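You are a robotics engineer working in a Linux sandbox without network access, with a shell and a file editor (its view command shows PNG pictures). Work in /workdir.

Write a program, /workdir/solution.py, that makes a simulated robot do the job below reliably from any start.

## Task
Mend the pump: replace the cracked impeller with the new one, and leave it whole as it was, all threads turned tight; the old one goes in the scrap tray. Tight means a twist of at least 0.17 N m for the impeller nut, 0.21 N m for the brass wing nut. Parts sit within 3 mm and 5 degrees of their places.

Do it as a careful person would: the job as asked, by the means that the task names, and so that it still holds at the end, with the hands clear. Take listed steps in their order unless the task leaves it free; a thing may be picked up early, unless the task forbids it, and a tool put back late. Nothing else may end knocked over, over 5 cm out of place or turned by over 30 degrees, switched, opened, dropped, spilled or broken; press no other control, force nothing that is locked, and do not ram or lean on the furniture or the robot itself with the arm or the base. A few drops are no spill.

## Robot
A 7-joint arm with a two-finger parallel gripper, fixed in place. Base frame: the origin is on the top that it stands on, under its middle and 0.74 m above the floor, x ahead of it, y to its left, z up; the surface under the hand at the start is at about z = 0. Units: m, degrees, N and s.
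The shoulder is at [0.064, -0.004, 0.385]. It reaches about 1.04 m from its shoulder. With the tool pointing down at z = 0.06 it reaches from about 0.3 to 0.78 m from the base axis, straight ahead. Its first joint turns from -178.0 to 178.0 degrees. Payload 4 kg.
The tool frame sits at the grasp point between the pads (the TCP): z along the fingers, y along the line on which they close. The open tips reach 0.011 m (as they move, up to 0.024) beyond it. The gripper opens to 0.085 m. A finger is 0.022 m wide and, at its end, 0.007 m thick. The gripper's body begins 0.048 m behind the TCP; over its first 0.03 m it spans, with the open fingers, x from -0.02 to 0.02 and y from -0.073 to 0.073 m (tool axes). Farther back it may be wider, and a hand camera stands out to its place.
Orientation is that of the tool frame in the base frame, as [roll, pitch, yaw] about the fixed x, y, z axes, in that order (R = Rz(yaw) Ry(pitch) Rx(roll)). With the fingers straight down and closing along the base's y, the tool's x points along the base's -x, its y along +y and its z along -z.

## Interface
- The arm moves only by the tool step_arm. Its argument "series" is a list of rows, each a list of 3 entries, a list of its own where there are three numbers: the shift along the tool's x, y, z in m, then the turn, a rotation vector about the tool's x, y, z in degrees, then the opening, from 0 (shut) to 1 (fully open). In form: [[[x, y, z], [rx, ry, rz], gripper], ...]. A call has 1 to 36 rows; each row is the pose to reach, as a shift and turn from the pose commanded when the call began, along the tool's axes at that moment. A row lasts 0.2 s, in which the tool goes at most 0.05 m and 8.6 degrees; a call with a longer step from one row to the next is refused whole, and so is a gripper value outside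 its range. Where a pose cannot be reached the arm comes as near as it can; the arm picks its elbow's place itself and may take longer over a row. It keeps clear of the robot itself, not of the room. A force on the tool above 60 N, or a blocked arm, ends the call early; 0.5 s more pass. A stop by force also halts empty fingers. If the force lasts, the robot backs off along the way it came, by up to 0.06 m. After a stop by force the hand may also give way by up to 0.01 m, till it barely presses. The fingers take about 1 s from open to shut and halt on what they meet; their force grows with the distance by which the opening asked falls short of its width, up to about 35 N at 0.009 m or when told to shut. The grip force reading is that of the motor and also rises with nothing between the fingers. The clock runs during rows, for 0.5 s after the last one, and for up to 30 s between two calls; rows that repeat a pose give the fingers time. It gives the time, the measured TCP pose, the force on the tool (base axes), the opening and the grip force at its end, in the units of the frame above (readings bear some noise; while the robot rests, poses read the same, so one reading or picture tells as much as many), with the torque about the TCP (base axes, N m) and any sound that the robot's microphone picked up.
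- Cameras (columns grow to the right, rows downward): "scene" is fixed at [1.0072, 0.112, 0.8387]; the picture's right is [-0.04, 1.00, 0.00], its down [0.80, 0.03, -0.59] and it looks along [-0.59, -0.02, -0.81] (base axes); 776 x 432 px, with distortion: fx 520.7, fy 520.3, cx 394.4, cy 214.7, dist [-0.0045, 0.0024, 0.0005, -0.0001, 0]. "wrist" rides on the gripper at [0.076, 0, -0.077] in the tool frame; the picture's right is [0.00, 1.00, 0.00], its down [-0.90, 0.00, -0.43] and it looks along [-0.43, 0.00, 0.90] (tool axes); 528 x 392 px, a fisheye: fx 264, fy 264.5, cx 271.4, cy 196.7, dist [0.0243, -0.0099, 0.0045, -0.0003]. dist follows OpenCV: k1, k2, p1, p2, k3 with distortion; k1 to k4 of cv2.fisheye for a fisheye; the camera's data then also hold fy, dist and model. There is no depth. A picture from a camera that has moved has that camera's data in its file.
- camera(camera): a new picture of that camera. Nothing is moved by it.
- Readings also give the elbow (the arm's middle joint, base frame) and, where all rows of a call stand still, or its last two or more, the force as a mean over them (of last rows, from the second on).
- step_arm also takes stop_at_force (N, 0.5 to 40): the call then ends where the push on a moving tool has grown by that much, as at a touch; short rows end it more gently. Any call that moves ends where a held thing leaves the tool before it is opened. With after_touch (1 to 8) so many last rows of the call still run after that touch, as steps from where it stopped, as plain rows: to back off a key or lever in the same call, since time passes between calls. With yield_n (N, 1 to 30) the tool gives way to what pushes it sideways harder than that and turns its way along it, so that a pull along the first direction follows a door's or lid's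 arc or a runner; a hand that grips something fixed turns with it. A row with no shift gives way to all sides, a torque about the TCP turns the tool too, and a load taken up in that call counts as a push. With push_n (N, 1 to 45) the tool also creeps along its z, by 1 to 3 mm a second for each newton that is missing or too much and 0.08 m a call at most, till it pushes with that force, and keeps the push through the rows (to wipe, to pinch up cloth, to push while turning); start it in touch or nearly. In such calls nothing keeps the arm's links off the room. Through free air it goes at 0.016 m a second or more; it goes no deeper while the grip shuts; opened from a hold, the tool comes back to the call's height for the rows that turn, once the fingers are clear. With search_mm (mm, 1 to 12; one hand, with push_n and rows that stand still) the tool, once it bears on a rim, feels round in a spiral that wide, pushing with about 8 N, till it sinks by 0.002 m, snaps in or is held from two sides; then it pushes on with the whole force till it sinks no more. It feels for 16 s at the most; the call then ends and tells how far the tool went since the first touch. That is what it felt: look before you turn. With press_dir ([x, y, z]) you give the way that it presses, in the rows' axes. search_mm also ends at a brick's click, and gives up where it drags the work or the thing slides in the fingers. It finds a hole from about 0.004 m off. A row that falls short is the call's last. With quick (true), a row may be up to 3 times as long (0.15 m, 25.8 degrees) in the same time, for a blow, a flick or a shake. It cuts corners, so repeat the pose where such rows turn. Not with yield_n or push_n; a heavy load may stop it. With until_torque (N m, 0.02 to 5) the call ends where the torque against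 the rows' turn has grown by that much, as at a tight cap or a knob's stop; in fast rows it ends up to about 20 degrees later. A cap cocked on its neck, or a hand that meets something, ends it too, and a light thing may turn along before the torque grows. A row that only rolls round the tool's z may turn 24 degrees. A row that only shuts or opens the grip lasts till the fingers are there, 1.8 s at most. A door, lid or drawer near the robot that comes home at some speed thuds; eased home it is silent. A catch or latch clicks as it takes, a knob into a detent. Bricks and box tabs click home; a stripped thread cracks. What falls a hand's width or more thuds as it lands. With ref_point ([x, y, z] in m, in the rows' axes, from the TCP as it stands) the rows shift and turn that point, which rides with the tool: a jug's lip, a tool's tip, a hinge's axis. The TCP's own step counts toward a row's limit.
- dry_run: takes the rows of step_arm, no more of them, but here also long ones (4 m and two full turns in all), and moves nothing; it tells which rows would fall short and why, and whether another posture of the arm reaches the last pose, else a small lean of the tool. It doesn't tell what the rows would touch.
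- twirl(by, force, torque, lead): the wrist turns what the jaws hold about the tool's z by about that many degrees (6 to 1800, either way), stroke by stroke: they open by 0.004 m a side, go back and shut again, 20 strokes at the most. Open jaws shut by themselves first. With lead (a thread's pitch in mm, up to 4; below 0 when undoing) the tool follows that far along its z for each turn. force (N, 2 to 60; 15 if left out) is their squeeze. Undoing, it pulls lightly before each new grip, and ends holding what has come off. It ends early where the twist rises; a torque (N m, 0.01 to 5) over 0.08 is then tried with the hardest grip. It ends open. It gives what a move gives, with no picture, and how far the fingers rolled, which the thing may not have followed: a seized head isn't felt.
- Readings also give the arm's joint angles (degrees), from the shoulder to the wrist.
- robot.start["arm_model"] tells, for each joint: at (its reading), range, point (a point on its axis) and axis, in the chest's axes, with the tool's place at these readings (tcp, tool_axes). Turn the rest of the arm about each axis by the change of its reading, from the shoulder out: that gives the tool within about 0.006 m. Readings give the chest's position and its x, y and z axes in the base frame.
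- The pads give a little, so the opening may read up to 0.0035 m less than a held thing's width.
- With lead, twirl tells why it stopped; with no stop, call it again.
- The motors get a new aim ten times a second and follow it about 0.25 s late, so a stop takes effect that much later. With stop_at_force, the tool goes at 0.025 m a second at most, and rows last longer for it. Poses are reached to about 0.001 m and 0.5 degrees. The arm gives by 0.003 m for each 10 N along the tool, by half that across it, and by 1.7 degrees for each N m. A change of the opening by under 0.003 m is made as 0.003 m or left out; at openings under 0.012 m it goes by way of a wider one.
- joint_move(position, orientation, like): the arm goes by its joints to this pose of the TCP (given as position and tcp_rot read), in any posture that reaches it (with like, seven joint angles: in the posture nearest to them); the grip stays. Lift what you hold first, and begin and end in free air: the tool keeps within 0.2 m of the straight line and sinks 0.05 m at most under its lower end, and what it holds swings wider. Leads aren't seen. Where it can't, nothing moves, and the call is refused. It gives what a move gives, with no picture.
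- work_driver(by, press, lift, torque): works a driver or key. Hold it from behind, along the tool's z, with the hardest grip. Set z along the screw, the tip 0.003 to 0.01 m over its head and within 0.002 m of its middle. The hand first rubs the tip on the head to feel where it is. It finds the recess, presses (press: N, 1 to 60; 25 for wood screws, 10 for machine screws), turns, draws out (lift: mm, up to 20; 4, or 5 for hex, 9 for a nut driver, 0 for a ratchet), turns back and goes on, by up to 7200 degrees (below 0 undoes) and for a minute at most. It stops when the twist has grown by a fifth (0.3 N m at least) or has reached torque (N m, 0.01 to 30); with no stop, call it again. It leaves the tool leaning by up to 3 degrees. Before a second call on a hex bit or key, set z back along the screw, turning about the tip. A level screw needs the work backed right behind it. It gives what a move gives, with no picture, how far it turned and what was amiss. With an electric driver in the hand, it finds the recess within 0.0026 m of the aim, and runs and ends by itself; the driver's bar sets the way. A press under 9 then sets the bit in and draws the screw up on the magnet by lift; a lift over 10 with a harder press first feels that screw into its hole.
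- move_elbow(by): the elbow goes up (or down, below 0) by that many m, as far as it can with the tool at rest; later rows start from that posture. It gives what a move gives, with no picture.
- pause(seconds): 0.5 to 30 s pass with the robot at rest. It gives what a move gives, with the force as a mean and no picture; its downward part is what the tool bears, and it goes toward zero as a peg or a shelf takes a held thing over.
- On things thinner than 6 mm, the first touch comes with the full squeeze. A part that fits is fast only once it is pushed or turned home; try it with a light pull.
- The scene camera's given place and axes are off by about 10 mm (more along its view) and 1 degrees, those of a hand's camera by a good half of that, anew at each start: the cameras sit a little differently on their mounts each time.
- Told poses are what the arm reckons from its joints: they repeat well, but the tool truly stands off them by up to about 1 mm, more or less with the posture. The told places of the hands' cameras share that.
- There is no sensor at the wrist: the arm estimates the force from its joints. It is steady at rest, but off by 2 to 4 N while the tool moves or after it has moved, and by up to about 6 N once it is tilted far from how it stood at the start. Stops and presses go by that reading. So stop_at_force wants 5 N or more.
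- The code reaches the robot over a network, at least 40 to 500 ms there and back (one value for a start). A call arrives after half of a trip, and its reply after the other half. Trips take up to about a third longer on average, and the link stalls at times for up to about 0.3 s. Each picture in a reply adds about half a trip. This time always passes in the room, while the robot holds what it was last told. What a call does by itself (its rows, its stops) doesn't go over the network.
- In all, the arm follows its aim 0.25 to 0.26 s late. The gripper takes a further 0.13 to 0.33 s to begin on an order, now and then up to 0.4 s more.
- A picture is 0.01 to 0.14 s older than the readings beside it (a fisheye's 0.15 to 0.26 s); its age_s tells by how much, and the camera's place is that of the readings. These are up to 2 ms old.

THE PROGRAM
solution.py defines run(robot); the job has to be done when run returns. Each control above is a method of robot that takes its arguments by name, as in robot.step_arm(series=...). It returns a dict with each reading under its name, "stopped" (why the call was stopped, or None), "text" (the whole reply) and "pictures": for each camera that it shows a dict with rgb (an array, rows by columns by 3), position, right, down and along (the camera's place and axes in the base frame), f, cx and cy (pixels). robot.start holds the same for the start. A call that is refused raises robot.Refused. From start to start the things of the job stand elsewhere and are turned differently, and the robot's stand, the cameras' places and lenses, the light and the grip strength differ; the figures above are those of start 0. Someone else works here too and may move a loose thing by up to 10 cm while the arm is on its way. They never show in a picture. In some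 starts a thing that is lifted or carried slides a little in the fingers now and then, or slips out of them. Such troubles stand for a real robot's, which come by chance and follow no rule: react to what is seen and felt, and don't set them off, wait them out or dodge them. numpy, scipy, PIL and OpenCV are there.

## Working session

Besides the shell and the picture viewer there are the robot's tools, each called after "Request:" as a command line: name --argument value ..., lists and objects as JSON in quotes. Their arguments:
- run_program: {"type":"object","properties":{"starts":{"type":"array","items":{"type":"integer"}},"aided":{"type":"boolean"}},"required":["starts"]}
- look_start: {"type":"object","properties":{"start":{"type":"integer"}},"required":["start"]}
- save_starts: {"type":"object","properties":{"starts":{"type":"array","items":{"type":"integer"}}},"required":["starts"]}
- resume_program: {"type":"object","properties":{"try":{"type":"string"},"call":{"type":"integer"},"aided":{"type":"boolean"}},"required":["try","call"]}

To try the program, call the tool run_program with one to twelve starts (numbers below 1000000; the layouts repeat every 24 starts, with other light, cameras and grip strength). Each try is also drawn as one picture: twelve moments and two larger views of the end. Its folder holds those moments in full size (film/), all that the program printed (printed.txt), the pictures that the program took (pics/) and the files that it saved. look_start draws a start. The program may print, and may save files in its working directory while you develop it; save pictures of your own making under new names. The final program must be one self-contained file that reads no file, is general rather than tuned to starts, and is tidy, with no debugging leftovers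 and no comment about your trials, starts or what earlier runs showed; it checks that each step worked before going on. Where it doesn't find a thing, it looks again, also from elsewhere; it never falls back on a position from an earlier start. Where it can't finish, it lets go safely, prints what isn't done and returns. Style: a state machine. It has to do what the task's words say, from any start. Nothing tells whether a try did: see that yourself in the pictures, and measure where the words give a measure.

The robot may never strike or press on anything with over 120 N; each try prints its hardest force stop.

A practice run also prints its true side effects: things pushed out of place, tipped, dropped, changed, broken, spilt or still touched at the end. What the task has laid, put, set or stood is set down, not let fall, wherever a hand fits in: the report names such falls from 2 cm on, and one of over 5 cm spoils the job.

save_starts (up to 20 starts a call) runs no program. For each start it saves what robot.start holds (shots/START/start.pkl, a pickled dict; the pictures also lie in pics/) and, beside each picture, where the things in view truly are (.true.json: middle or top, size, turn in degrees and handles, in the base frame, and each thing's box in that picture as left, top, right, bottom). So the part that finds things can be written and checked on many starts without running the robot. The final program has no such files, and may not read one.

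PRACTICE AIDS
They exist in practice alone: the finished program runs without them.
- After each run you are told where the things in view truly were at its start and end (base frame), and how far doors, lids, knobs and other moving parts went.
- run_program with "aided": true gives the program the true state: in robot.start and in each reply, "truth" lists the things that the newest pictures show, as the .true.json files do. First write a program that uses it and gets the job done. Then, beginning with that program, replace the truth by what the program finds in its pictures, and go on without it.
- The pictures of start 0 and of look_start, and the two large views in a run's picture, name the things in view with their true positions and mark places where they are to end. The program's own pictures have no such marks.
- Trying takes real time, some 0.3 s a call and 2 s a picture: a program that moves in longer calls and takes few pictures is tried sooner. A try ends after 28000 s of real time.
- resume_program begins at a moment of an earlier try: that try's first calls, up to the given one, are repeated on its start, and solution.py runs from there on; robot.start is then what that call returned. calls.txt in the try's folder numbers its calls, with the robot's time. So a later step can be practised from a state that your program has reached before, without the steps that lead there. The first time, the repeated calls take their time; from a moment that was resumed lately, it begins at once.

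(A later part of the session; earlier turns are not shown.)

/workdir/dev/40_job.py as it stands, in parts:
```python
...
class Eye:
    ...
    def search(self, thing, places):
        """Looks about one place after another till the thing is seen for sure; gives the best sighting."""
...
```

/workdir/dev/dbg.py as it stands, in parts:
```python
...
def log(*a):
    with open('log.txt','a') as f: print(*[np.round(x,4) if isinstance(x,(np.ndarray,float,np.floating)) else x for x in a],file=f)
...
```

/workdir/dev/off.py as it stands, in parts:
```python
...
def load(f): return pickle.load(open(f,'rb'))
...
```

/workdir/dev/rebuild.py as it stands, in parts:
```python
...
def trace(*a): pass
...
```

Request:
run_program --starts '[203,202,180,181,182,183,184,185]' --aided true

```text
start 203: the program ran to its end; ended at 1467 s after 480 calls; force stops 0; side effects: none; picture: runs/035_start203/film.png
truly, at the start (base frame, m): impeller middle [0.335, 0.332, 0.013], turned 126.0 degrees; pump housing middle [0.289, 0.49, 0.104], turned 90.0 degrees; impeller nut middle [0.272, 0.49, 0.116], turned 90.0 degrees; brass wing nut middle [0.272, 0.428, 0.12], turned 90.0 degrees; brass wing nut middle [0.272, 0.552, 0.12], turned 90.0 degrees; scrap tray inside top [0.267, 0.74, 0.004], turned 86.0 degrees; drain pump leaflet middle [-0.056, 0.463, 0.133], turned 106.0 degrees; pump motor middle [0.264, 0.49, 0.061], turned 90.0 degrees
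truly, at the end (base frame, m): pump housing middle [0.289, 0.49, 0.104], turned 90.0 degrees; impeller nut middle [0.273, 0.49, 0.117], turned -62.0 degrees; brass wing nut middle [0.273, 0.428, 0.12], turned 38.0 degrees; brass wing nut middle [0.273, 0.552, 0.12], turned 25.0 degrees; cracked impeller middle [0.268, 0.746, 0.017], turned 104.0 degrees; scrap tray inside top [0.267, 0.74, 0.004], turned 86.0 degrees; pump motor middle [0.265, 0.49, 0.061], turned 90.0 degrees; scrap tray middle [0.267, 0.74, 0.016], turned 86.0 degrees; drain pump leaflet middle [-0.056, 0.463, 0.133], turned 106.0 degrees
The pump is mended and tight; the cracked impeller is in the scrap tray.

start 202: the program ran to its end; ended at 1417 s after 524 calls; force stops 0; side effects: none; picture: runs/035_start202/film.png
truly, at the start (base frame, m): impeller middle [0.357, -0.112, 0.013], turned -14.0 degrees; pump housing middle [0.49, -0.089, 0.104], turned 0.0 degrees; impeller nut middle [0.49, -0.072, 0.116], turned 0.0 degrees; brass wing nut middle [0.428, -0.072, 0.12], turned 0.0 degrees; brass wing nut middle [0.552, -0.072, 0.12], turned 0.0 degrees; cracked impeller middle [0.49, -0.072, 0.097], turned 0.0 degrees; scrap tray inside top [0.74, -0.067, 0.004], turned -4.0 degrees; pump motor middle [0.49, -0.064, 0.061], turned 0.0 degrees; scrap tray middle [0.74, -0.067, 0.016], turned -4.0 degrees; drain pump leaflet middle [0.36, 0.296, 0.133], turned -8.0 degrees
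truly, at the end (base frame, m): pump housing middle [0.49, -0.09, 0.104], turned 1.0 degrees; impeller nut middle [0.49, -0.072, 0.116], turned 167.0 degrees; brass wing nut middle [0.428, -0.072, 0.12], turned -28.0 degrees; brass wing nut middle [0.552, -0.072, 0.12], turned -40.0 degrees; cracked impeller middle [0.739, -0.067, 0.017], turned 24.0 degrees; scrap tray inside top [0.74, -0.067, 0.004], turned -4.0 degrees; pump motor middle [0.49, -0.064, 0.061], turned 0.0 degrees; scrap tray middle [0.74, -0.067, 0.016], turned -4.0 degrees; drain pump leaflet middle [0.36, 0.296, 0.133], turned -8.0 degrees
Trouble in build: the fingers missed the new impeller
The pump is mended and tight; the cracked impeller is in the scrap tray.

start 180: the program ran to its end; ended at 1563 s after 486 calls; force stops 0; side effects: none; picture: runs/035_start180/film.png
truly, at the start (base frame, m): impeller middle [0.394, 0.276, 0.013], turned -121.0 degrees; pump housing middle [0.339, 0.49, 0.104], turned 90.0 degrees; brass wing nut middle [0.322, 0.428, 0.12], turned 90.0 degrees; brass wing nut middle [0.322, 0.552, 0.12], turned 90.0 degrees; scrap tray inside top [0.317, 0.74, 0.004], turned 86.0 degrees; drain pump leaflet middle [0.031, 0.511, 0.133], turned 78.0 degrees
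truly, at the end (base frame, m): pump housing middle [0.339, 0.49, 0.104], turned 90.0 degrees; impeller nut middle [0.322, 0.49, 0.117], turned -54.0 degrees; brass wing nut middle [0.321, 0.428, 0.12], turned 29.0 degrees; brass wing nut middle [0.322, 0.552, 0.12], turned 38.0 degrees; cracked impeller middle [0.317, 0.744, 0.017], turned 101.0 degrees; scrap tray inside top [0.317, 0.74, 0.004], turned 86.0 degrees; pump motor middle [0.314, 0.49, 0.061], turned 89.0 degrees; scrap tray middle [0.317, 0.74, 0.016], turned 86.0 degrees; drain pump leaflet middle [0.031, 0.511, 0.133], turned 78.0 degrees
Trouble in strip: the move ended early: stopped in row 9: the held thing left the tool
The pump is mended and tight; the cracked impeller is in the scrap tray.

start 181: the program ran to its end; ended at 1432 s after 487 calls; force stops 0; side effects: none; picture: runs/035_start181/film.png
truly, at the start (base frame, m): impeller middle [0.533, -0.053, 0.013], turned 16.0 degrees; pump housing middle [0.551, 0.142, 0.104], turned 45.0 degrees; brass wing nut middle [0.495, 0.11, 0.12], turned 45.0 degrees; brass wing nut middle [0.583, 0.198, 0.12], turned 45.0 degrees; scrap tray inside top [0.712, 0.334, 0.004], turned 41.0 degrees; drain pump leaflet middle [0.287, 0.323, 0.133], turned 56.0 degrees; pump motor middle [0.533, 0.16, 0.061], turned 45.0 degrees
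truly, at the end (base frame, m): pump housing middle [0.551, 0.142, 0.104], turned 46.0 degrees; impeller nut middle [0.539, 0.154, 0.117], turned -45.0 degrees; brass wing nut middle [0.495, 0.11, 0.12], turned -14.0 degrees; brass wing nut middle [0.583, 0.198, 0.12], turned -4.0 degrees; cracked impeller middle [0.713, 0.335, 0.017], turned 57.0 degrees; scrap tray inside top [0.712, 0.334, 0.004], turned 41.0 degrees; pump motor middle [0.533, 0.16, 0.061], turned 45.0 degrees; scrap tray middle [0.712, 0.334, 0.016], turned 41.0 degrees; drain pump leaflet middle [0.287, 0.323, 0.133], turned 56.0 degrees
The pump is mended and tight; the cracked impeller is in the scrap tray.

start 182: the program ran to its end; ended at 1589 s after 522 calls; force stops 0; side effects: none; picture: runs/035_start182/film.png
truly, at the start (base frame, m): impeller middle [0.44, 0.432, 0.013], turned -152.0 degrees; pump housing middle [0.339, 0.49, 0.104], turned 90.0 degrees; impeller nut middle [0.322, 0.49, 0.116], turned 90.0 degrees; brass wing nut middle [0.322, 0.428, 0.12], turned 90.0 degrees; brass wing nut middle [0.322, 0.552, 0.12], turned 90.0 degrees; scrap tray inside top [0.317, 0.74, 0.004], turned 86.0 degrees; drain pump leaflet middle [0.002, 0.617, 0.133], turned 101.0 degrees; pump motor middle [0.314, 0.49, 0.061], turned 90.0 degrees
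truly, at the end (base frame, m): pump housing middle [0.339, 0.489, 0.104], turned 90.0 degrees; impeller nut middle [0.322, 0.49, 0.117], turned -87.0 degrees; brass wing nut middle [0.321, 0.428, 0.12], turned 33.0 degrees; brass wing nut middle [0.323, 0.552, 0.12], turned -143.0 degrees; cracked impeller middle [0.319, 0.748, 0.017], turned 101.0 degrees; scrap tray inside top [0.317, 0.74, 0.004], turned 86.0 degrees; pump motor middle [0.314, 0.49, 0.061], turned 89.0 degrees; scrap tray middle [0.317, 0.74, 0.016], turned 86.0 degrees; drain pump leaflet middle [0.002, 0.617, 0.133], turned 101.0 degrees
Trouble in strip: the move ended early: stopped in row 1: the held thing left the tool
Trouble in strip: the move ended early: stopped in row 6: the held thing left the tool
The pump is mended and tight; the cracked impeller is in the scrap tray.

start 183: the program ran to its end; ended at 1373 s after 477 calls; force stops 0; side effects: none; picture: runs/035_start183/film.png
truly, at the start (base frame, m): impeller middle [0.375, 0.239, 0.013], turned 48.0 degrees; pump housing middle [0.339, 0.49, 0.104], turned 90.0 degrees; impeller nut middle [0.322, 0.49, 0.116], turned 90.0 degrees; brass wing nut middle [0.322, 0.428, 0.12], turned 90.0 degrees; brass wing nut middle [0.322, 0.552, 0.12], turned 90.0 degrees; scrap tray inside top [0.317, 0.74, 0.004], turned 86.0 degrees
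truly, at the end (base frame, m): pump housing middle [0.339, 0.491, 0.104], turned 90.0 degrees; impeller nut middle [0.322, 0.49, 0.117], turned -57.0 degrees; brass wing nut middle [0.323, 0.428, 0.12], turned 34.0 degrees; brass wing nut middle [0.322, 0.552, 0.12], turned 34.0 degrees; cracked impeller middle [0.32, 0.747, 0.017], turned 101.0 degrees; scrap tray inside top [0.317, 0.74, 0.004], turned 86.0 degrees; pump motor middle [0.314, 0.49, 0.061], turned 90.0 degrees; scrap tray middle [0.317, 0.74, 0.016], turned 86.0 degrees; drain pump leaflet middle [-0.002, 0.457, 0.133], turned 73.0 degrees
The pump is mended and tight; the cracked impeller is in the scrap tray.

start 184: the program ran to its end; ended at 1452 s after 484 calls; force stops 0; side effects: none; picture: runs/035_start184/film.png
truly, at the start (base frame, m): impeller middle [0.312, 0.223, 0.013], turned 92.0 degrees; pump housing middle [0.49, 0.111, 0.104], turned 0.0 degrees; impeller nut middle [0.49, 0.128, 0.116], turned 0.0 degrees; brass wing nut middle [0.428, 0.128, 0.12], turned 0.0 degrees; brass wing nut middle [0.552, 0.128, 0.12], turned 0.0 degrees; scrap tray inside top [0.74, 0.133, 0.004], turned -4.0 degrees
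truly, at the end (base frame, m): pump housing middle [0.49, 0.111, 0.104], turned 0.0 degrees; impeller nut middle [0.49, 0.128, 0.117], turned -163.0 degrees; brass wing nut middle [0.428, 0.128, 0.12], turned -1.0 degrees; brass wing nut middle [0.552, 0.128, 0.12], turned -14.0 degrees; cracked impeller middle [0.741, 0.133, 0.017], turned -19.0 degrees; scrap tray inside top [0.74, 0.133, 0.004], turned -4.0 degrees; pump motor middle [0.49, 0.136, 0.061], turned 0.0 degrees; scrap tray middle [0.74, 0.133, 0.016], turned -4.0 degrees; drain pump leaflet middle [0.571, 0.405, 0.133], turned -3.0 degrees
The pump is mended and tight; the cracked impeller is in the scrap tray.

start 185: the program ran to its end; ended at 1695 s after 591 calls; force stops 0; side effects: none; picture: runs/035_start185/film.png
truly, at the start (base frame, m): impeller middle [0.754, 0.035, 0.013], turned -89.0 degrees; pump housing middle [0.551, 0.142, 0.104], turned 45.0 degrees; brass wing nut middle [0.495, 0.11, 0.12], turned 45.0 degrees; brass wing nut middle [0.583, 0.198, 0.12], turned 45.0 degrees; scrap tray inside top [0.712, 0.334, 0.004], turned 41.0 degrees; drain pump leaflet middle [0.31, 0.328, 0.133], turned 65.0 degrees
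truly, at the end (base frame, m): pump housing middle [0.551, 0.143, 0.104], turned 45.0 degrees; brass wing nut middle [0.495, 0.111, 0.12], turned -3.0 degrees; brass wing nut middle [0.582, 0.199, 0.12], turned 2.0 degrees; cracked impeller middle [0.713, 0.336, 0.017], turned 57.0 degrees; scrap tray inside top [0.712, 0.334, 0.004], turned 41.0 degrees; pump motor middle [0.533, 0.16, 0.061], turned 45.0 degrees; scrap tray middle [0.712, 0.334, 0.016], turned 41.0 degrees; drain pump leaflet middle [0.31, 0.328, 0.133], turned 65.0 degrees
Trouble in build: the move ended early: stopped in row 5: the held thing left the tool
Trouble in build: the move ended early: stopped in row 5: the held thing left the tool
Trouble in build: the fingers missed the impeller nut
Trouble in build: the move ended early: stopped in row 9: the held thing left the tool
The pump is mended and tight; the cracked impeller is in the scrap tray.
```

```bash
cd /workdir; for d in runs/035_*; do echo $d; grep -h "PROBE\|  twists\|leant\|blocked" $d/log.txt | sed 's/0\.\([0-9]\)/.\1/g; s/, / /g' | cut -c1-230; done
```

```text
runs/035_start180
  twists [.0 .35]
PROBE impeller nut [.22 .35 .15 .02 .12 .07 .04 .05 .03 .02 .0 .0 .01 -.01] [.41 .35 .12 .47 .24 -.0 .06 -.0 -.0 -.0 -.0 -.0 -.0 -.0]
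  twists [.0 .0 .0 -.06 -.01 .0 -.02 .0 .06 .46]
  twists [.0 -.01 .0 -.01 -.06 -.02 .0 .0 .25 .21 .43]
PROBE wing nut [.37 .4 .16 .27 .23 .02 .08 .1 .07 .06 .08 .05 .01 .03] [.35 .35 .29 .29 .06 .35 .06 .06 .29 -.0 -.0 -.0 .0 -.0]
PROBE wing nut [.36 .34 .2 .2 .13 .11 .08 .09 .04 .05 .04 .04 .02 .03] [.35 .35 .35 .18 .06 .06 -.0 .06 -.0 -.0 -.0 -.0 -.0 -.0]
runs/035_start181
  twists [.0 .14 .34]
PROBE impeller nut [.07 .05 .37 .19 .06 .0 .01 .01 .02 .02 .03 -.02 .01 -.01] [.06 .35 .35 -.0 .06 .06 -.0 -.0 -.0 -.0 -.0 .0 -.06 -.0]
  twists [.0 -.01 -.01 .0 -.01 -.01 -.02 .13 .13 .14 .23 .29 .34]
  twists [.0 .0 -.0 -.01 .0 .0 .0 .06 .2 .29 .35]
PROBE wing nut [.5 .27 .33 .23 .18 .21 .07 .15 .12 .09 .07 .03 .07 .15] [.35 .29 .29 .06 .29 -.0 .0 .24 .0 -.0 -.0 .06 -.0 .29]
PROBE wing nut [.28 .31 .22 .17 .15 .13 .06 .08 -.02 .01 .02 .03 .09 .1] [.47 .29 .29 .35 .29 .24 -.06 .29 -.0 -.0 -.0 .06 .06 .0]
runs/035_start182
  twists [.0 .08 .41]
PROBE impeller nut [.17 .12 .15 -.05 .18 .31 .2 .06 .08 .18 .01 .04 .09 .04] [.06 .35 -.0 -.06 .06 .41 .41 .29 .06 .35 .06 -.0 -.0 -.0]
  twists [.0 -.0 -.0 .0 .0 -.06 .0 .0 .16 .28 .35]
  twists [.0 .06 .0 .0 -.06 -.01 .0 -.07 .23 .29 .45]
PROBE wing nut [.34 .19 .49 .37 .15 .17 .17 .03 .06 .1 -.06 .03 .1 -.03] [.35 .35 .35 .35 .35 .35 -.0 .06 -.0 -.0 -.0 .29 -.0 .29]
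PROBE wing nut [.23 .24 .3 .33 .15 .02 .11 .11 .18 -.07 .15 -.04 -.08 .13] [-.06 .29 .35 .41 .06 .06 .18 .06 .06 .0 .0 -.0 .06 .0]
runs/035_start183
  twists [.0 .06 .31]
PROBE impeller nut [.17 .04 .11 .13 .07 .05 -.07 .01 .01 .01 -.02 .0 .01 .03] [.35 -.0 .06 -.0 -.0 .0 .0 -.0 .0 -.0 -.0 -.0 -.0 -.0]
  twists [.0 -.02 -.01 .0 -.01 -.06 -.18 .0 .12 .29 .35]
  twists [.0 -.01 -.14 .0 -.01 -.06 .0 .06 .17 .31 .3 .44]
PROBE wing nut [.09 .31 .13 .23 .12 .14 .09 .1 .07 .05 .06 .02 -.01 .03] [.35 .18 .35 .24 -.0 .29 .06 -.0 -.0 -.0 -.0 .06 -.0 -.0]
PROBE wing nut [.36 .18 .4 .17 .07 .36 .18 .06 -.12 .0 .17 .13 -.04 -.1] [.65 .35 .29 .29 .35 .29 .06 -.0 -.0 .0 -.0 .29 -.0 .29]
runs/035_start184
  twists [.0 .14 -.01 .22 .24 .06 -.03 .06 .35]
PROBE impeller nut [.27 .1 .12 .07 .19 .13 .17 .02 .07 .0 .01 .03 .04 .03] [.12 .06 .29 .06 .06 .35 .06 .06 -.0 .29 -.0 -.0 -.0 -.0]
  twists [.0 .0 -.02 -.02 -.02 -.06 .0 .0 .26 .35]
  twists [.0 -.01 .0 -.05 .0 .0 .0 .0 .31 .21 .39]
PROBE wing nut [.22 .18 .19 .17 -.13 .07 .08 .05 .04 .03 -.01 .01 .01 .02] [.35 .35 .35 .06 -.0 -.0 -.0 -.0 -.0 -.0 -.0 -.0 -.0 -.0]
PROBE wing nut [.22 .37 .12 .24 -.08 -.1 .11 .04 .09 .13 .03 .18 -.08 .09] [.59 .35 .35 .29 -.0 .24 .35 .18 .23 -.0 -.0 -.0 .18 -.0]
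runs/035_start185
  twists [.0 .0 .07 .06 .06 .22 .1 .0 .02 .27]
PROBE impeller nut [.24 .29 .04 .0 .08 .02 .06 .04 .03 .01 .03 .0 .0 -.04] [.35 .41 .35 .41 .35 .35 -.0 -.0 -.0 -.0 -.0 -.0 -.0 -.0]
  twists [.0 -.03 -.01 .0 -.1 .0 -.01 .0 .19 .35]
  twists [.0 .0 -.18 -.01 -.09 -.01 -.0 .0 .16 .41]
PROBE wing nut [.25 .14 .14 .1 .12 .08 .07 .05 .07 .0 .0 .04 -.03 .03] [.35 .29 .06 -.0 -.0 -.0 -.0 -.0 -.0 .24 -.0 -.0 -.0 -.0]
PROBE wing nut [.17 .22 .14 .13 .13 .09 .1 .03 .05 .02 .05 .2 .05 -.05] [.35 .06 -.0 .06 .06 -.0 .29 .29 .29 -.0 .06 -.0 .35 .06]
runs/035_start202
  twists [.0 .0 .0 .06 .04 .21 .14 .0 .0 .22 .18 .12 -.06 .26]
PROBE impeller nut [.09 .2 .27 .15 .25 .11 .1 -.04 .03 .3 .06 .23 .08 .03] [.29 .41 .29 .29 .29 -.0 .06 .0 .35 .35 .35 .29 -.0 .18]
  twists [.0 -.05 -.02 .0 -.0 .0 -.02 .12 .1 .22 .34]
  twists [.0 .0 -.01 -.04 .0 .0 -.02 .06 .29 .28 .29 .35]
PROBE wing nut [.07 .15 .17 .14 .11 .07 .07 .06 .03 .01 .04 -.02 .02 .01] [.29 -.0 -.0 .29 -.0 .29 -.0 -.0 .29 -.0 -.0 .29 -.0 -.0]
PROBE wing nut [.38 .42 .38 .25 .16 .19 .19 .09 .07 .04 .08 .05 .0 .08] [.29 .35 .29 .29 .35 .24 .24 .29 -.0 .06 -.0 -.0 -.0 -.0]
runs/035_start203
   !! .9 stops so far: 1 | stopped in row 2: the arm was blocked (arm near the robot's body); the commanded pose is now the measured one
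  twists [.0 .0 -.01 .23 .24]
PROBE impeller nut [.1 .13 .27 .15 .29 .22 .0 .08 .03 .01 -.01 -.04 .01 .02] [.06 .06 .35 .06 .35 .06 -.0 .18 .06 -.0 -.0 -.0 -.0 -.06]
  twists [.0 .0 .01 -.06 -.06 .0 .0 .0 .17 .22 .44]
  twists [.0 .0 -.0 -.02 .0 .0 .0 .0 -.0 .17 .27 .43]
PROBE wing nut [.31 .21 .26 .26 .21 .12 .11 .07 .07 .05 .04 .03 .03 .01] [.41 .35 .29 .29 .12 -.0 .06 .06 .06 -.0 -.0 -.0 -.0 -.0]
PROBE wing nut [.32 .34 .16 .17 .06 .07 .08 .08 .07 .08 .03 .02 -.02 .03] [.35 .35 .35 .35 .06 -.0 -.0 -.0 -.0 -.0 -.06 .29 .29 -.0]
```

```bash
cd /workdir && grep -h '!!' runs/0[23]*/log.txt | sed 's/^ *!! [0-9.]* //' | sed 's/[-0-9.]\+/N/g' | cut -c1-110 | sort | uniq -c | sort -rn | head -12
cat > dev/t_twist.py <<'E'
import glob,re,pickle,numpy as np,cv2
pts=[]; ex=[]
for d in sorted(glob.glob('/workdir/runs/02[4-9]_*')+glob.glob('/workdir/runs/03[05]_*')):
    L=open(d+'/log.txt').read().split('\n')
    if sum(l.startswith('  inspect') for l in L)<2: continue
    truth=pickle.load(open(sorted(glob.glob(d+'/*_v.pkl'))[-1],'rb')).get('truth',[])
    ws=[t for t in truth if t['name']=='brass wing nut']
    if len(ws)!=2: continue
    blocks=[];cur=[];g=None
    for l in L:
        if l.startswith('    twist '): cur.append([float(x) for x in l.split()[1:3]])
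        if l.startswith('  twists'): blocks.append((cur,eval(l[9:]))); cur=[]
    sv=[l for l in L if l.startswith('survey')][-1]; yaw=float(sv.split(']')[1].split()[0]); place=np.array(re.search(r'\[(.*?)\]',sv).group(1).split(),float)
    ws.sort(key=lambda t:np.array(t['centre'][:2])@[np.cos(np.radians(yaw)),np.sin(np.radians(yaw))])
    for t,(raw,tw) in zip(ws,blocks[-2:]):
        b=np.degrees(np.arctan2(t['centre'][1],t['centre'][0]-0.06))
        extra=(b+135-t['yaw'])%180
        steps=[7 if max(tw[:k+1])>0.1 else 18 for k in range(len(tw)-1)]
        turned=2040+sum(steps)-2160
        ex.append((extra,turned,tw[-1],d[-12:]))
        a=extra-np.append(np.cumsum(steps[::-1])[::-1][1:],0)
        pts+=[(x,r[0],r[1],k==len(raw)-1) for k,(x,r) in enumerate(zip(a,raw))]
pts=np.array(pts); np.save('/tmp/tw.npy',pts)
print(len(ex),'extra',np.sort([round(e[0]) for e in ex]))
print('commanded - extra',np.sort([round(e[1]-e[0]) for e in ex]))
for lo in range(-30,75,5):
    m=(pts[:,0]>=lo)&(pts[:,0]<lo+5)
    if m.any(): print(lo,m.sum(),'torque %.2f sd %.2f  spring %.2f'%(pts[m,1].mean(),pts[m,1].std(),pts[m,2].mean()),'no-spring',np.round(pts[m&(abs(pts[:,2])<.1),1],2)[:12])
E
python3 dev/t_twist.py
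```

```text
    908 stops so far: N, the hardest at N N
    426 stops so far: N
    188 heard: thud
     53 stopped in row N: the held thing left the tool; the commanded pose is now the measured one
     29 heard: thud | stopped in row N: the held thing left the tool; the commanded pose is now the measured one
     28 out of reach, approached as far as the arm can: row N (row N: joint N at its end (N is at the shoulder); short
      7 out of reach, approached as far as the arm can: row N (row N: joint N, N at its end (N is at the shoulder); sh
      5 out of reach, approached as far as the arm can: row N (row N: the arm would meet the robot's body; short by N 
      3 stops so far: N, the hardest at N N | stopped in row N: the force on the tool passed its limit at N N (the rea
      1 stops so far: N, the hardest at N N | stopped in row N: the arm was blocked (hand on something outside); the c
      1 stops so far: N | stopped in row N: the arm was blocked (arm near the robot's body); the commanded pose is now
      1 heard: thud, thud, thud, thud | stops so far: N, the hardest at N N
116 extra [21 23 26 26 28 29 29 30 30 30 30 30 30 30 30 30 30 30 31 32 32 33 33 33
 33 33 33 34 36 36 36 36 36 36 36 36 36 36 36 36 36 36 36 37 37 37 37 37
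 37 37 37 37 37 37 37 37 37 37 37 37 37 37 37 37 37 37 37 37 37 37 37 38
 39 39 40 40 40 40 40 41 41 41 42 42 42 42 42 42 42 42 42 42 42 42 43 43
 43 43 43 43 43 43 43 43 44 44 44 45 45 48 49 51 53 54 54 60]
commanded - extra [-80 -40 -40 -32 -31 -30 -29 -29 -29 -29 -29 -29 -29 -29 -29 -29 -29 -28
 -27 -27 -27 -27 -27 -27 -27 -26 -26 -26   0   1   1   1   1   1   1   1
   1   1   1   1   1   1   1   1   1   1   1   1   1   1   1   1   1   1
   1   1   1   1   1   1   1   1   1   1   1   1   1   1   1   1   1   1
   1   1   1   1   1   2   2   2   2   2   2   2   2   2   2   2   2   2
   2   2   2   2   2   2   2   2   2   2   2   2   2   2   2   2   2   2
   2   2   3   3   3   4   6  10]
-30 4 torque 0.01 sd 0.01  spring -0.01 no-spring [-0.01  0.02  0.01  0.  ]
-25 9 torque -0.00 sd 0.02  spring 0.00 no-spring [ 0.01 -0.03  0.02  0.   -0.03  0.02 -0.01 -0.01  0.02]
-20 16 torque 0.01 sd 0.03  spring 0.04 no-spring [-0.01 -0.01  0.    0.02  0.02 -0.01  0.   -0.01  0.02  0.    0.1   0.02]
-15 84 torque -0.00 sd 0.05  spring 0.01 no-spring [ 0.06  0.04  0.    0.   -0.04  0.    0.02  0.04 -0.01  0.05 -0.05 -0.01]
-10 3 torque 0.00 sd 0.07  spring 0.00 no-spring [-0.09  0.02  0.07]
-5 20 torque 0.02 sd 0.05  spring 0.01 no-spring [ 0.18  0.01  0.02  0.02  0.01 -0.06  0.04 -0.03  0.05  0.04  0.03  0.  ]
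0 78 torque 0.08 sd 0.06  spring 0.07 no-spring [-0.01  0.05  0.07  0.09  0.18  0.09  0.09  0.09  0.16  0.03  0.07  0.08]
5 13 torque 0.08 sd 0.04  spring 0.15 no-spring [0.08 0.02 0.09 0.02 0.09 0.11 0.09]
10 14 torque 0.12 sd 0.06  spring 0.15 no-spring [ 0.19  0.1  -0.01  0.14  0.03  0.12  0.16]
15 23 torque 0.13 sd 0.08  spring 0.16 no-spring [ 0.13  0.07  0.11  0.14  0.07  0.08  0.16  0.11  0.04  0.04 -0.05  0.29]
20 84 torque 0.22 sd 0.09  spring 0.29 no-spring [ 0.27  0.07 -0.03  0.23  0.04]
25 74 torque 0.30 sd 0.09  spring 0.34 no-spring [0.3]
30 30 torque 0.35 sd 0.09  spring 0.34 no-spring []
35 70 torque 0.41 sd 0.09  spring 0.41 no-spring [0.55]
40 32 torque 0.50 sd 0.10  spring 0.57 no-spring []
45 4 torque 0.46 sd 0.15  spring 0.28 no-spring [0.61]
50 4 torque 0.57 sd 0.14  spring 0.41 no-spring [0.72]
55 1 torque 0.59 sd 0.00  spring 0.59 no-spring []
```

```bash
cd /workdir && python3 - <<'E'
import glob,numpy as np
for d in sorted(glob.glob('/workdir/runs/02[5-9]_*')+glob.glob('/workdir/runs/03[05]_*')):
    L=open(d+'/log.txt').read().split('\n'); cur=[]; part=None
    for l in L:
        if l.startswith('=='): part=l
        if l.startswith('    twist '): cur.append([float(x) for x in l.split()[1:3]])
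        if l.startswith('  twists'):
            if 'impeller nut' in part: print(d[-12:],' '.join(('%.2f'%a).replace('0.','.')+('*' if abs(b)>.15 else '') for a,b in cur))
            cur=[]
E
grep -n -i "nut" runs/01[0-9]_*/printed.txt | head -30 | cut -c1-200
```

```text
025_start120 .03* .22* -.16 .35*
025_start122 .20* .15 .20* .36*
025_start123 .11 .27*
025_start124 .45 .09 .17* .13 .33*
025_start126 .07 .20 .27 -.04 .27 .19 .27*
025_start127 .18* .18 .37*
025_start129 -.07 -.01* .41*
025_start130 .16 .31*
025_start131 -.04 .31 .14* .02* .18* .14* .11 .41*
025_start133 -.02 .09 .27*
025_start134 .08 .42 .08 .16 .25 .13 .23 .09 .40*
026_start135 .09 .16 .16* .22* .15* .00 .18 .40*
026_start136 .07 .43*
026_start137 .13 .27 .11* .22* .10 -.05 .14 .33*
026_start138 .27*
026_start139 .08* .20* .31*
026_start141 .09 .14 .19* .28*
026_start142 .14 .21 .23 -.02 .18 .34*
026_start143 .14 .39*
026_start145 .04 .27*
026_start149 .10 .30*
027_start150 .16* -.11 .14* .34*
027_start151 .08 .27 .24 .42*
027_start152 .09 .08* .08* .20* .16 .21* .29*
027_start153 .09 .30 .08 .20 .25*
027_start159 .16 -.03 .44*
028_start150 -.06 .29*
028_start151 .07 .20* .15 .04 .26*
028_start152 .27*
028_start153 .42*
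028_start155 -.02* .22* .22* .07 .09 .38*
028_start157 .22 .08 .40*
028_start159 .26 .23* .20* .36*
028_start160 .00 .07* .19* .15* .23* .13 .18 .52*
028_start161 -.05 .18* .19 .12 .26*
029_start153 -.08 .44*
029_start154 .13 .08 .24*
029_start156 .19* .24*
029_start162 -.03 .28*
029_start165 .37*
029_start166 .34*
030_start156 .12* .18* .25*
030_start158 .05 .11* .21 -.19 .27*
030_start163 -.03 .34*
030_start164 .15* .09 -.11 .30*
030_start167 .16* .10 .27 .37*
030_start168 .14 .16* .11 .06 .25 .34*
030_start169 .13 .02* .42*
030_start170 .12 .24*
030_start172 .14 .26*
030_start176 .11 .10* .10 .16 .37*
035_start180 .35*
035_start181 .14* .34*
035_start182 .08* .49*
035_start183 .13 .31*
035_start184 .14* -.01 .22* .36* .09 -.03 .10 .43*
035_start185 .16 .07* .29 .18 .22* .10* .20 .02 .27*
035_start202 .04 .21 .25 .04* .21* .14* .00 .17 .22* .18* .21 -.06 .26*
035_start203 .07 -.01* .23* .24*
runs/012_start0/printed.txt:4:       impeller nut [0.47, 0.157, 0.126] -63.0 0 [0.118, 0.134]
runs/012_start0/printed.txt:6:       impeller nut [0.468, 0.154, 0.124] -73.0 0 [0.116, 0.131]
runs/012_start0/printed.txt:8:       impeller nut [0.468, 0.154, 0.124] -73.0 0 [0.116, 0.131]
runs/012_start0/printed.txt:10:       impeller nut [0.468, 0.154, 0.124] -73.0 0 [0.116, 0.131]
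runs/012_start0/printed.txt:12:       impeller nut [0.468, 0.154, 0.123] 106.0 0 [0.116, 0.131]
runs/012_start0/printed.txt:14:       impeller nut [0.468, 0.154, 0.123] -74.0 0 [0.115, 0.13]
runs/012_start0/printed.txt:16:       impeller nut [0.468, 0.154, 0.123] -105.0 0 [0.115, 0.13]
runs/012_start0/printed.txt:26:       impeller nut [0.468, 0.154, 0.123] -129.0 0 [0.115, 0.13]
runs/013_start0/printed.txt:23:       impeller nut [0.468, 0.154, 0.118] -125.0 0 [0.11, 0.125]
runs/013_start0/printed.txt:26:       impeller nut [0.468, 0.154, 0.117] 56.0 0 [0.109, 0.124]
runs/017_start0/printed.txt:3:       brass wing nut [0.424, 0.111, 0.126] 110.0 0 [0.116, 0.136]
runs/017_start0/printed.txt:4:       brass wing nut [0.609, 0.084, 0.01] 45.0 0 [0.0, 0.02]
runs/017_start0/printed.txt:6:       brass wing nut [0.424, 0.111, 0.126] 110.0 0 [0.116, 0.136]
runs/017_start0/printed.txt:7:       brass wing nut [0.609, 0.084, 0.01] 45.0 0 [0.0, 0.02]
runs/017_start0/printed.txt:9:       brass wing nut [0.424, 0.111, 0.126] 110.0 0 [0.116, 0.136]
runs/017_start0/printed.txt:10:       brass wing nut [0.609, 0.084, 0.01] 45.0 0 [0.0, 0.02]
runs/017_start0/printed.txt:12:       brass wing nut [0.424, 0.111, 0.129] 110.0 0 [0.119, 0.139]
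runs/017_start0/printed.txt:13:       brass wing nut [0.609, 0.084, 0.01] 45.0 0 [0.0, 0.02]
runs/017_start0/printed.txt:15:       brass wing nut [0.424, 0.111, 0.126] 110.0 0 [0.116, 0.136]
runs/017_start0/printed.txt:16:       brass wing nut [0.609, 0.084, 0.01] 45.0 0 [0.0, 0.02]
runs/017_start0/printed.txt:18:       brass wing nut [0.424, 0.111, 0.125] -70.0 0 [0.115, 0.136]
runs/017_start0/printed.txt:19:       brass wing nut [0.609, 0.084, 0.01] 45.0 0 [0.0, 0.02]
runs/017_start0/printed.txt:25:       brass wing nut [0.424, 0.111, 0.123] 110.0 0 [0.113, 0.133]
runs/017_start0/printed.txt:26:       brass wing nut [0.609, 0.084, 0.01] 45.0 0 [0.0, 0.02]
runs/017_start0/printed.txt:32:       brass wing nut [0.424, 0.111, 0.12] -70.0 0 [0.11, 0.131]
runs/017_start0/printed.txt:33:       brass wing nut [0.609, 0.084, 0.01] 45.0 0 [0.0, 0.02]
runs/019_start1/printed.txt:16:nut off
runs/019_start1/printed.txt:18:   nut_off gap 0.0232 rel [-1.3  0.7 25.7] yaw 107 tilt 0
runs/019_start1/printed.txt:19:   nut_carried gap 0.0232 rel [-0.9  0.3 24.8] yaw 107 tilt 0
runs/019_start1/printed.txt:30:nut on
```

```bash
cd /workdir && for s in 183 202 184; do d=runs/035_start$s; t=$(grep "== build impeller nut" $d/log.txt | tail -1 | awk '{print $NF}'); echo $s $t; awk -v t=$t '$1>t+25 && $1<t+175' $d/trace.txt | awk '{print $1,$4,$7,$13,$14,$15}' | tr '\n' ';' | cut -c1-1500; echo; awk -v t=$t '$2>t+100 && $2<t+175' $d/calls.txt | tr '\n' ';' | sed 's/ s step_arm//g' | cut -c1-700; echo; done
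```

```text
183 640.3
667.2 0.1687] -163.2] -0.04] 0.0232 36.4;668.2 0.1689] -163.2] -0.04] 0.0232 36.6;669.2 0.1596] -163.2] -0.02] 0.0232 36.7;670.2 0.1598] -163.2] 0.0] 0.0232 36.7;672.4 0.1442] -163.2] -0.05] 0.0232 37.3;673.7 0.1441] -163.2] -0.14] 0.0232 35.9;678.5 0.1431] -73.3] -0.11] 0.0232 36.6;680.1 0.1431] -72.9] -0.14] 0.0232 36.6;680.9 0.1431] -72.9] -0.12] 0.0232 36.7;682.1 0.1433] -72.9] 0.02] 0.0343 0.1;683.0 0.1432] -72.9] 0.03] 0.0343 0.1;696.9 0.1421] -27.9] -0.06] 0.0232 36.9;710.4 0.1424] -5.7] -0.02] 0.0232 37.2;723.7 0.1416] 39.2] -0.14] 0.0232 36.7;738.1 0.1399] 84.5] -0.03] 0.0232 37.1;751.7 0.1385] 129.1] -0.16] 0.0232 37.4;764.5 0.1364] 152.1] -0.03] 0.0343 0.1;767.4 0.136] 107.4] 0.17] 0.0235 36.9;769.2 0.1364] 89.1] 0.04] 0.0235 36.8;771.2 0.1364] 89.0] -0.09] 0.0324 0.1;773.6 0.1364] 71.3] 0.34] 0.024 37.2;774.8 0.1364] 70.7] 0.03] 0.0327 0.0;776.3 0.1364] 70.7] 0.03] 0.0497 0.1;777.3 0.1702] 70.7] -0.03] 0.0497 0.0;778.3 0.2104] 70.7] -0.13] 0.0497 0.2;781.4 0.2097] 141.8] -0.14] 0.0853 0.1;787.0 0.2096] -17.9] 0.02] 0.0853 0.1;789.5 0.2099] 25.8] 0.01] 0.0505 0.0;790.8 0.1865] 25.7] -0.11] 0.0505 0.1;791.8 0.1865] 25.7] -0.13] 0.0505 0.1;794.4 0.1363] 25.7] -0.05] 0.0505 0.1;796.0 0.1366] 25.7] 0.0] 0.0235 36.6;797.5 0.1366] 29.1] -0.28] 0.0235 36.6;798.5 0.1367] 29.7] -0.11] 0.0324 0.0;800.5 0.1367] 33.6] -0.16] 0.0235 36.6;801.7 0.1368] 33.6] -0.12] 0.0324 0.1;803.8 0.1368] 37.5] -0.23] 0.0235 37.1;805.0 0.1367] 37.6] -0.12] 0.0324 0.1;807.0 0.1367] 41.7] -0.24] 

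219 751.7;220 764.5;221 767.4;222 769.2;223 771.2;224 773.6;225 774.8;226 776.3;227 777.3;228 778.3;229 781.4;230 781.5 s camera;231 787.0;232 787.1 s camera;233 789.5;234 790.8;235 791.8;236 794.4;237 796.0;238 797.5;239 798.5;240 800.5;241 801.7;242 803.8;243 805.0;244 807.0;245 808.2;246 810.3;247 811.5;248 813.5;249 814.7;

202 671.0
696.6 0.1697] 125.3] 0.01] 0.0232 44.5;697.3 0.1697] 125.2] 0.01] 0.0232 45.5;698.3 0.1594] 125.7] 0.18] 0.0232 45.3;700.8 0.1437] 125.7] 0.06] 0.0232 44.6;702.0 0.1437] 125.7] 0.06] 0.0232 44.3;706.5 0.1433] -144.8] 0.09] 0.0232 44.5;708.0 0.1433] -144.6] 0.1] 0.0232 44.5;708.8 0.1433] -144.6] 0.12] 0.0232 44.7;710.2 0.1433] -144.6] 0.01] 0.0346 0.1;711.0 0.1432] -144.6] 0.01] 0.0346 0.1;723.9 0.1429] -99.7] -0.01] 0.0232 45.0;737.3 0.141] -77.5] -0.02] 0.0232 45.0;750.6 0.1403] -32.3] -0.06] 0.0232 44.5;764.2 0.1391] 12.7] 0.04] 0.0232 44.3;777.5 0.138] 57.8] -0.08] 0.0232 44.5;790.0 0.137] 80.7] 0.02] 0.0338 0.1;792.2 0.1367] 35.8] 0.19] 0.0236 44.7;794.0 0.1366] 17.3] -0.09] 0.0236 44.9;795.2 0.1365] 17.3] -0.13] 0.0323 0.1;797.5 0.1365] -0.4] 0.34] 0.0239 44.9;798.7 0.1365] -0.4] 0.13] 0.0327 0.1;801.1 0.1365] -18.3] 0.19] 0.0232 45.1;802.3 0.1363] -18.4] -0.06] 0.0323 0.1;804.8 0.1363] -36.3] 0.1] 0.0239 44.7;806.0 0.1362] -36.6] 0.06] 0.0327 0.0;808.4 0.1366] -54.1] 0.15] 0.0236 44.9;809.6 0.1363] -54.6] -0.06] 0.0323 0.1;811.5 0.1363] -61.1] 0.13] 0.0239 44.7;812.9 0.136] -61.6] -0.01] 0.0327 0.1;814.9 0.1365] -68.5] 0.04] 0.0236 44.7;816.1 0.1364] -68.5] 0.04] 0.0323 0.1;818.0 0.1365] -75.4] 0.18] 0.0232 45.0;819.2 0.1364] -75.4] 0.01] 0.0323 0.2;821.2 0.1365] -82.0] 0.29] 0.0236 44.5;822.4 0.1367] -82.6] 0.07] 0.0323 0.1;824.4 0.1367] -89.3] 0.25] 0.0239 45.0;825.6 0.1366] -89.8] 0.07] 0.0327 0.0;827.7 0.1366] -96.3] 0.15] 0.0239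 44.0;829.1 0.1365] -96.5] -0.06] 0.0

245 777.5;246 790.0;247 792.2;248 794.0;249 795.2;250 797.5;251 798.7;252 801.1;253 802.3;254 804.8;255 806.0;256 808.4;257 809.6;258 811.5;259 812.9;260 814.9;261 816.1;262 818.0;263 819.2;264 821.2;265 822.4;266 824.4;267 825.6;268 827.7;269 829.1;270 831.1;271 832.2;272 834.2;273 835.2;274 836.4;275 837.3;276 838.3;277 839.9;278 840.0 s camera;279 845.4;280 845.5 s camera;

184 669.1
694.9 0.1689] 151.6] 0.03] 0.0239 36.7;696.1 0.1592] 151.6] 0.08] 0.0239 36.7;697.3 0.1592] 151.6] 0.13] 0.0239 37.1;699.8 0.144] 151.6] 0.08] 0.0236 36.4;701.2 0.144] 151.6] 0.09] 0.0236 36.4;705.9 0.1431] -118.4] 0.04] 0.0236 37.3;707.6 0.1431] -118.4] 0.04] 0.0236 37.1;708.6 0.1431] -118.4] 0.06] 0.0236 36.8;710.2 0.1431] -118.4] 0.06] 0.0337 0.2;711.2 0.1431] -118.4] 0.07] 0.0337 0.1;724.6 0.1429] -73.5] 0.0] 0.0236 37.0;738.3 0.1417] -51.2] 0.01] 0.0236 36.6;751.8 0.1402] -6.5] 0.02] 0.0232 37.0;765.5 0.1396] 38.9] -0.03] 0.0232 37.3;779.0 0.1384] 84.1] -0.04] 0.0232 37.0;791.4 0.1368] 106.8] -0.03] 0.034 0.0;793.8 0.1369] 61.7] 0.07] 0.0232 37.1;795.8 0.1368] 44.1] 0.22] 0.0239 37.4;797.2 0.1371] 43.5] 0.08] 0.0328 0.1;799.2 0.1373] 36.7] -0.07] 0.0236 36.6;800.4 0.1373] 36.7] -0.06] 0.0324 0.0;802.6 0.1371] 30.2] 0.18] 0.0232 36.2;804.0 0.1371] 29.6] -0.04] 0.0324 0.1;806.2 0.1371] 23.1] 0.39] 0.0236 37.0;807.6 0.1368] 22.7] 0.03] 0.0324 0.0;809.8 0.137] 15.9] 0.13] 0.0239 36.9;811.2 0.1368] 15.8] 0.04] 0.0328 0.0;813.2 0.137] 8.9] 0.14] 0.0239 36.6;814.6 0.1368] 8.8] 0.17] 0.0328 0.0;816.6 0.1371] 1.9] 0.11] 0.0232 37.0;817.9 0.1371] 1.8] 0.01] 0.0324 0.0;820.1 0.1371] -4.6] 0.45] 0.0236 36.8;821.5 0.137] -5.2] 0.02] 0.0324 0.0;823.1 0.137] -5.2] 0.02] 0.0504 0.0;824.2 0.1703] -5.2] -0.04] 0.0504 0.1;825.4 0.2105] -5.3] 0.03] 0.0504 0.1;828.3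 0.2102] -63.5] -0.07] 0.0851 0.1;834.4 0.2103] 96.4] 0.0] 0.0851 0.0;839.4 0.2096] -20.1] 0.0] 0.0504 0.0;840.8 0.1863] -20.0] 

219 779.0;220 791.4;221 793.8;222 795.8;223 797.2;224 799.2;225 800.4;226 802.6;227 804.0;228 806.2;229 807.6;230 809.8;231 811.2;232 813.2;233 814.6;234 816.6;235 817.9;236 820.1;237 821.5;238 823.1;239 824.2;240 825.4;241 828.3;242 828.6 s camera;243 834.4;244 834.7 s camera;245 839.4;246 840.8;247 843.6;
```

```bash
cd /workdir && cat > solution.py <<'E'
def run(robot):
    def yaw():
        r = robot.camera(camera="wrist")
        t = [t for t in r.get("truth", []) if t["name"] == "impeller nut"]
        return t[0]["yaw"] if t else None
    def turn(d, g=0):
        n = int(abs(d) // 20) + 1
        return robot.step_arm(series=[[[0, 0, 0], [0, 0, d * k / n], g] for k in range(1, n + 1)] + [[[0, 0, 0], [0, 0, d], g]])
    def grip(g): return robot.step_arm(series=[[[0, 0, 0], [0, 0, 0], g / 0.085]])
    out = []
    def say(r, tag=""):
        out.append("%s%.0f/%s/%.2f/%.1f" % (tag, r["tcp_rot"][2], yaw(), r["wrist_torque"][2], r["finger_gap"] * 1000))
    say(grip(0))
    say(turn(30))
    for k in range(28): say(turn(6))
    say(grip(0.033), "open ")
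    say(grip(0), "UNDO ")
    for k in range(24): say(turn(-6))
    print(" ".join(out))
    print(r"force", grip(0)["gripper_force"])
E
```

```text
(no output)
```

Request:
resume_program --try "035_start183" --call 220 --aided true

```text
start 183: the program ran to its end; ended at 839 s after 113 calls; force stops 0; side effects: pump nut is still touched; picture: runs/036_start183/film.png
truly, at the start (base frame, m): impeller middle [0.375, 0.239, 0.013], turned 48.0 degrees; pump housing middle [0.339, 0.49, 0.104], turned 90.0 degrees; impeller nut middle [0.322, 0.49, 0.116], turned 90.0 degrees; brass wing nut middle [0.322, 0.428, 0.12], turned 90.0 degrees; brass wing nut middle [0.322, 0.552, 0.12], turned 90.0 degrees; scrap tray inside top [0.317, 0.74, 0.004], turned 86.0 degrees
truly, at the end (base frame, m): impeller middle [0.322, 0.491, 0.097], turned 91.0 degrees; pump housing middle [0.489, 0.456, 0.026], turned 77.0 degrees; impeller nut middle [0.322, 0.49, 0.117], turned -41.0 degrees; brass wing nut middle [0.333, 0.342, 0.01], turned -128.0 degrees; brass wing nut middle [0.233, 0.601, 0.01], turned -76.0 degrees; cracked impeller middle [0.32, 0.747, 0.017], turned 101.0 degrees; scrap tray inside top [0.317, 0.74, 0.004], turned 86.0 degrees; pump motor middle [0.314, 0.49, 0.061], turned 90.0 degrees; scrap tray middle [0.317, 0.74, 0.016], turned 86.0 degrees; drain pump leaflet middle [-0.002, 0.457, 0.133], turned 73.0 degrees
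152/-111.0/-0.10/23.5 122/-111.0/0.04/23.5 116/-111.0/0.01/23.2 110/-112.0/0.09/23.2 104/-112.0/0.13/23.5 98/-112.0/0.04/24.0 92/-113.0/0.05/24.0 86/-113.0/-0.09/23.5 80/-113.0/0.03/23.2 74/-113.0/0.20/23.5 68/-113.0/0.12/24.0 62/-113.0/0.03/24.0 56/-113.0/-0.12/23.5 50/-114.0/0.07/23.2 45/-114.0/0.21/23.5 38/-114.0/0.07/24.0 32/-114.0/-0.07/24.0 26/-114.0/-0.03/23.5 20/-114.0/0.15/23.2 14/-115.0/0.15/23.5 9/-115.0/0.10/24.0 2/-115.0/0.01/24.0 -4/-115.0/-0.03/23.5 -10/-115.0/0.10/23.2 -16/-115.0/0.34/23.5 -22/-116.0/0.18/24.0 -28/-116.0/0.28/24.0 -34/-116.0/-0.02/23.5 -40/-116.0/0.16/23.2 -45/-116.0/0.21/23.5 open -46/-116.0/-0.03/33.2 UNDO -46/-116.0/0.03/23.5 -40/-116.0/-0.26/23.2 -35/-115.0/-0.26/23.5 -28/-115.0/-0.20/24.0 -22/-115.0/-0.13/24.0 -16/-115.0/-0.16/23.5 -10/-114.0/-0.23/23.2 -5/-114.0/-0.36/23.5 2/-113.0/-0.30/24.0 8/-113.0/-0.21/24.0 14/-113.0/-0.10/23.5 20/-113.0/-0.28/23.2 26/-112.0/-0.26/23.2 32/-107.0/-0.15/23.5 38/-101.0/-0.13/23.5 44/-95.0/-0.12/23.5 50/-89.0/-0.07/23.5 56/-82.0/-0.14/23.5 62/-76.0/-0.14/23.5 68/-70.0/-0.20/23.5 74/-65.0/0.02/23.5 80/-58.0/-0.04/23.5 86/-52.0/-0.11/23.5 92/-46.0/-0.05/23.5 98/-41.0/0.04/23.5
force 36.7
```

```bash
cd /workdir && for d in runs/0[23]*_start*; do [ -f $d/trace.txt ] && python3 - "$d" <<'E'
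import sys,re,numpy as np
v=[float(m.group(1)) for l in open(sys.argv[1]+'/trace.txt') for m in [re.search(r'\] 0\.023\d* ([\d.]+) \[',l)] if m]
if len(v)>5: print(round(float(np.median(v))),sys.argv[1].split('start')[1])
E
done | sort -n | uniq | awk '{printf "%s:%s ",$1,$2}'; cat > solution.py <<'E'
import numpy as np
def run(robot):
    def yaw():
        r = robot.camera(camera="wrist")
        t = [t for t in r.get("truth", []) if t["name"] == "impeller nut"]
        return t[0]["yaw"] if t else None
    def turn(d, g=0):
        n = int(abs(d) // 20) + 1
        return robot.step_arm(series=[[[0, 0, 0], [0, 0, d * k / n], g] for k in range(1, n + 1)] + [[[0, 0, 0], [0, 0, d], g]])
    def grip(g): return robot.step_arm(series=[[[0, 0, 0], [0, 0, 0], g / 0.085]])
    turn(120, 0.034 / 0.085)
    grip(0)
    for k in range(40):
        if yaw() > -70: break
        turn(-8)
    data = {}
    for cycle in range(5):
        out = []
        for k in range(22):
            grip(0); a = turn(3); b = grip(0.033); y = yaw()
            t = a["wrist_torque"][2] - b["wrist_torque"][2]
            s = abs(a["tcp_rot"][2] - b["tcp_rot"][2]) > 0.25
            data.setdefault(y, []).append("%.2f%s" % (t, "*" * s))
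        grip(0)
        for k in range(40):
            if yaw() > -70: break
            turn(-8)
        if cycle % 2: 
            grip(0.034); turn(60, 0.034 / 0.085)
    for y in sorted(data, reverse=True): print(int(y), " ".join(data[y]).replace("0.", "."), end=" | ")
    grip(0.04)
E
```

```text
34:203 35:100 35:137 35:141 35:155 35:165 35:181 35:8 36:127 36:142 36:154 36:16 36:162 37:107 37:114 37:161 37:176 37:183 37:184 38:12 38:124 38:126 38:169 39:106 39:157 39:168 39:3 39:5 40:110 40:133 40:171 40:185 41:130 41:131 41:132 41:143 41:156 41:164 41:170 41:2 41:6 42:158 42:166 42:167 43:1 43:103 43:123 43:134 43:135 43:136 43:150 43:172 43:173 44:102 44:120 44:129 44:139 44:145 44:149 44:151 44:152 44:159 44:17 44:180 44:182 45:160 45:20 45:202 45:9 46:122 46:138 46:163 47:153 47:4 
```

Request:
resume_program --try "035_start183" --call 220 --aided true

```text
start 183: the program ran to its end; ended at 1271 s after 558 calls; force stops 0; side effects: none; picture: runs/037_start183/film.png
truly, at the start (base frame, m): impeller middle [0.375, 0.239, 0.013], turned 48.0 degrees; pump housing middle [0.339, 0.49, 0.104], turned 90.0 degrees; impeller nut middle [0.322, 0.49, 0.116], turned 90.0 degrees; brass wing nut middle [0.322, 0.428, 0.12], turned 90.0 degrees; brass wing nut middle [0.322, 0.552, 0.12], turned 90.0 degrees; scrap tray inside top [0.317, 0.74, 0.004], turned 86.0 degrees
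truly, at the end (base frame, m): impeller middle [0.322, 0.49, 0.097], turned 85.0 degrees; pump housing middle [0.489, 0.456, 0.026], turned 77.0 degrees; impeller nut middle [0.322, 0.49, 0.117], turned -65.0 degrees; brass wing nut middle [0.333, 0.342, 0.01], turned -128.0 degrees; brass wing nut middle [0.233, 0.601, 0.01], turned -76.0 degrees; cracked impeller middle [0.32, 0.747, 0.017], turned 101.0 degrees; scrap tray inside top [0.317, 0.74, 0.004], turned 86.0 degrees; pump motor middle [0.314, 0.49, 0.061], turned 90.0 degrees; scrap tray middle [0.317, 0.74, 0.016], turned 86.0 degrees; drain pump leaflet middle [-0.002, 0.457, 0.133], turned 73.0 degrees
-65 .03 | -66 .02 -.01 | -68 .01 .03 | -69 .00 .00 | -70 .00 | -71 .01* .00 | -72 .00 -.02 | -73 .02 -.03 | -74 .02 | -75 -.01 .01 | -76 -.02 -.02 | -77 .00 | -78 .03 .01 | -79 .02 .00 | -80 .03 | -81 .01 .04 | -82 -.03 .03 | -83 .03 | -84 .04 .00 | -85 -.02 .01 | -86 .02 | -87 .04 .03 | -88 .05 .06 | -89 .05 | -90 .05 .03 | -91 .07 .06 | -92 .04 | -93 .08 .07 | -94 -.02* .11 | -95 .10 | -96 .08* .05 .07 | -97 .09 .04 | -98 .14 | -99 .10 .00* .09* | -100 .13* | -101 .11* .12* .21* .11* | -102 .19 | -103 .22* .15* .25* .16* | -104 .22* .22 | -105 .24* .27 .19* | -106 .19 .22* .25* | -107 .34* .32* | -108 .29* .33* .19* | -109 .29* .26* .29* | -110 .43* .35* .30 .13* .36* .39* .26* .41* .12* | -111 .10 .19* .30 .24* .17* .25* .14* .25* .09* .31* .30* .25 .19 .22* .20* | -112 .16* |
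```

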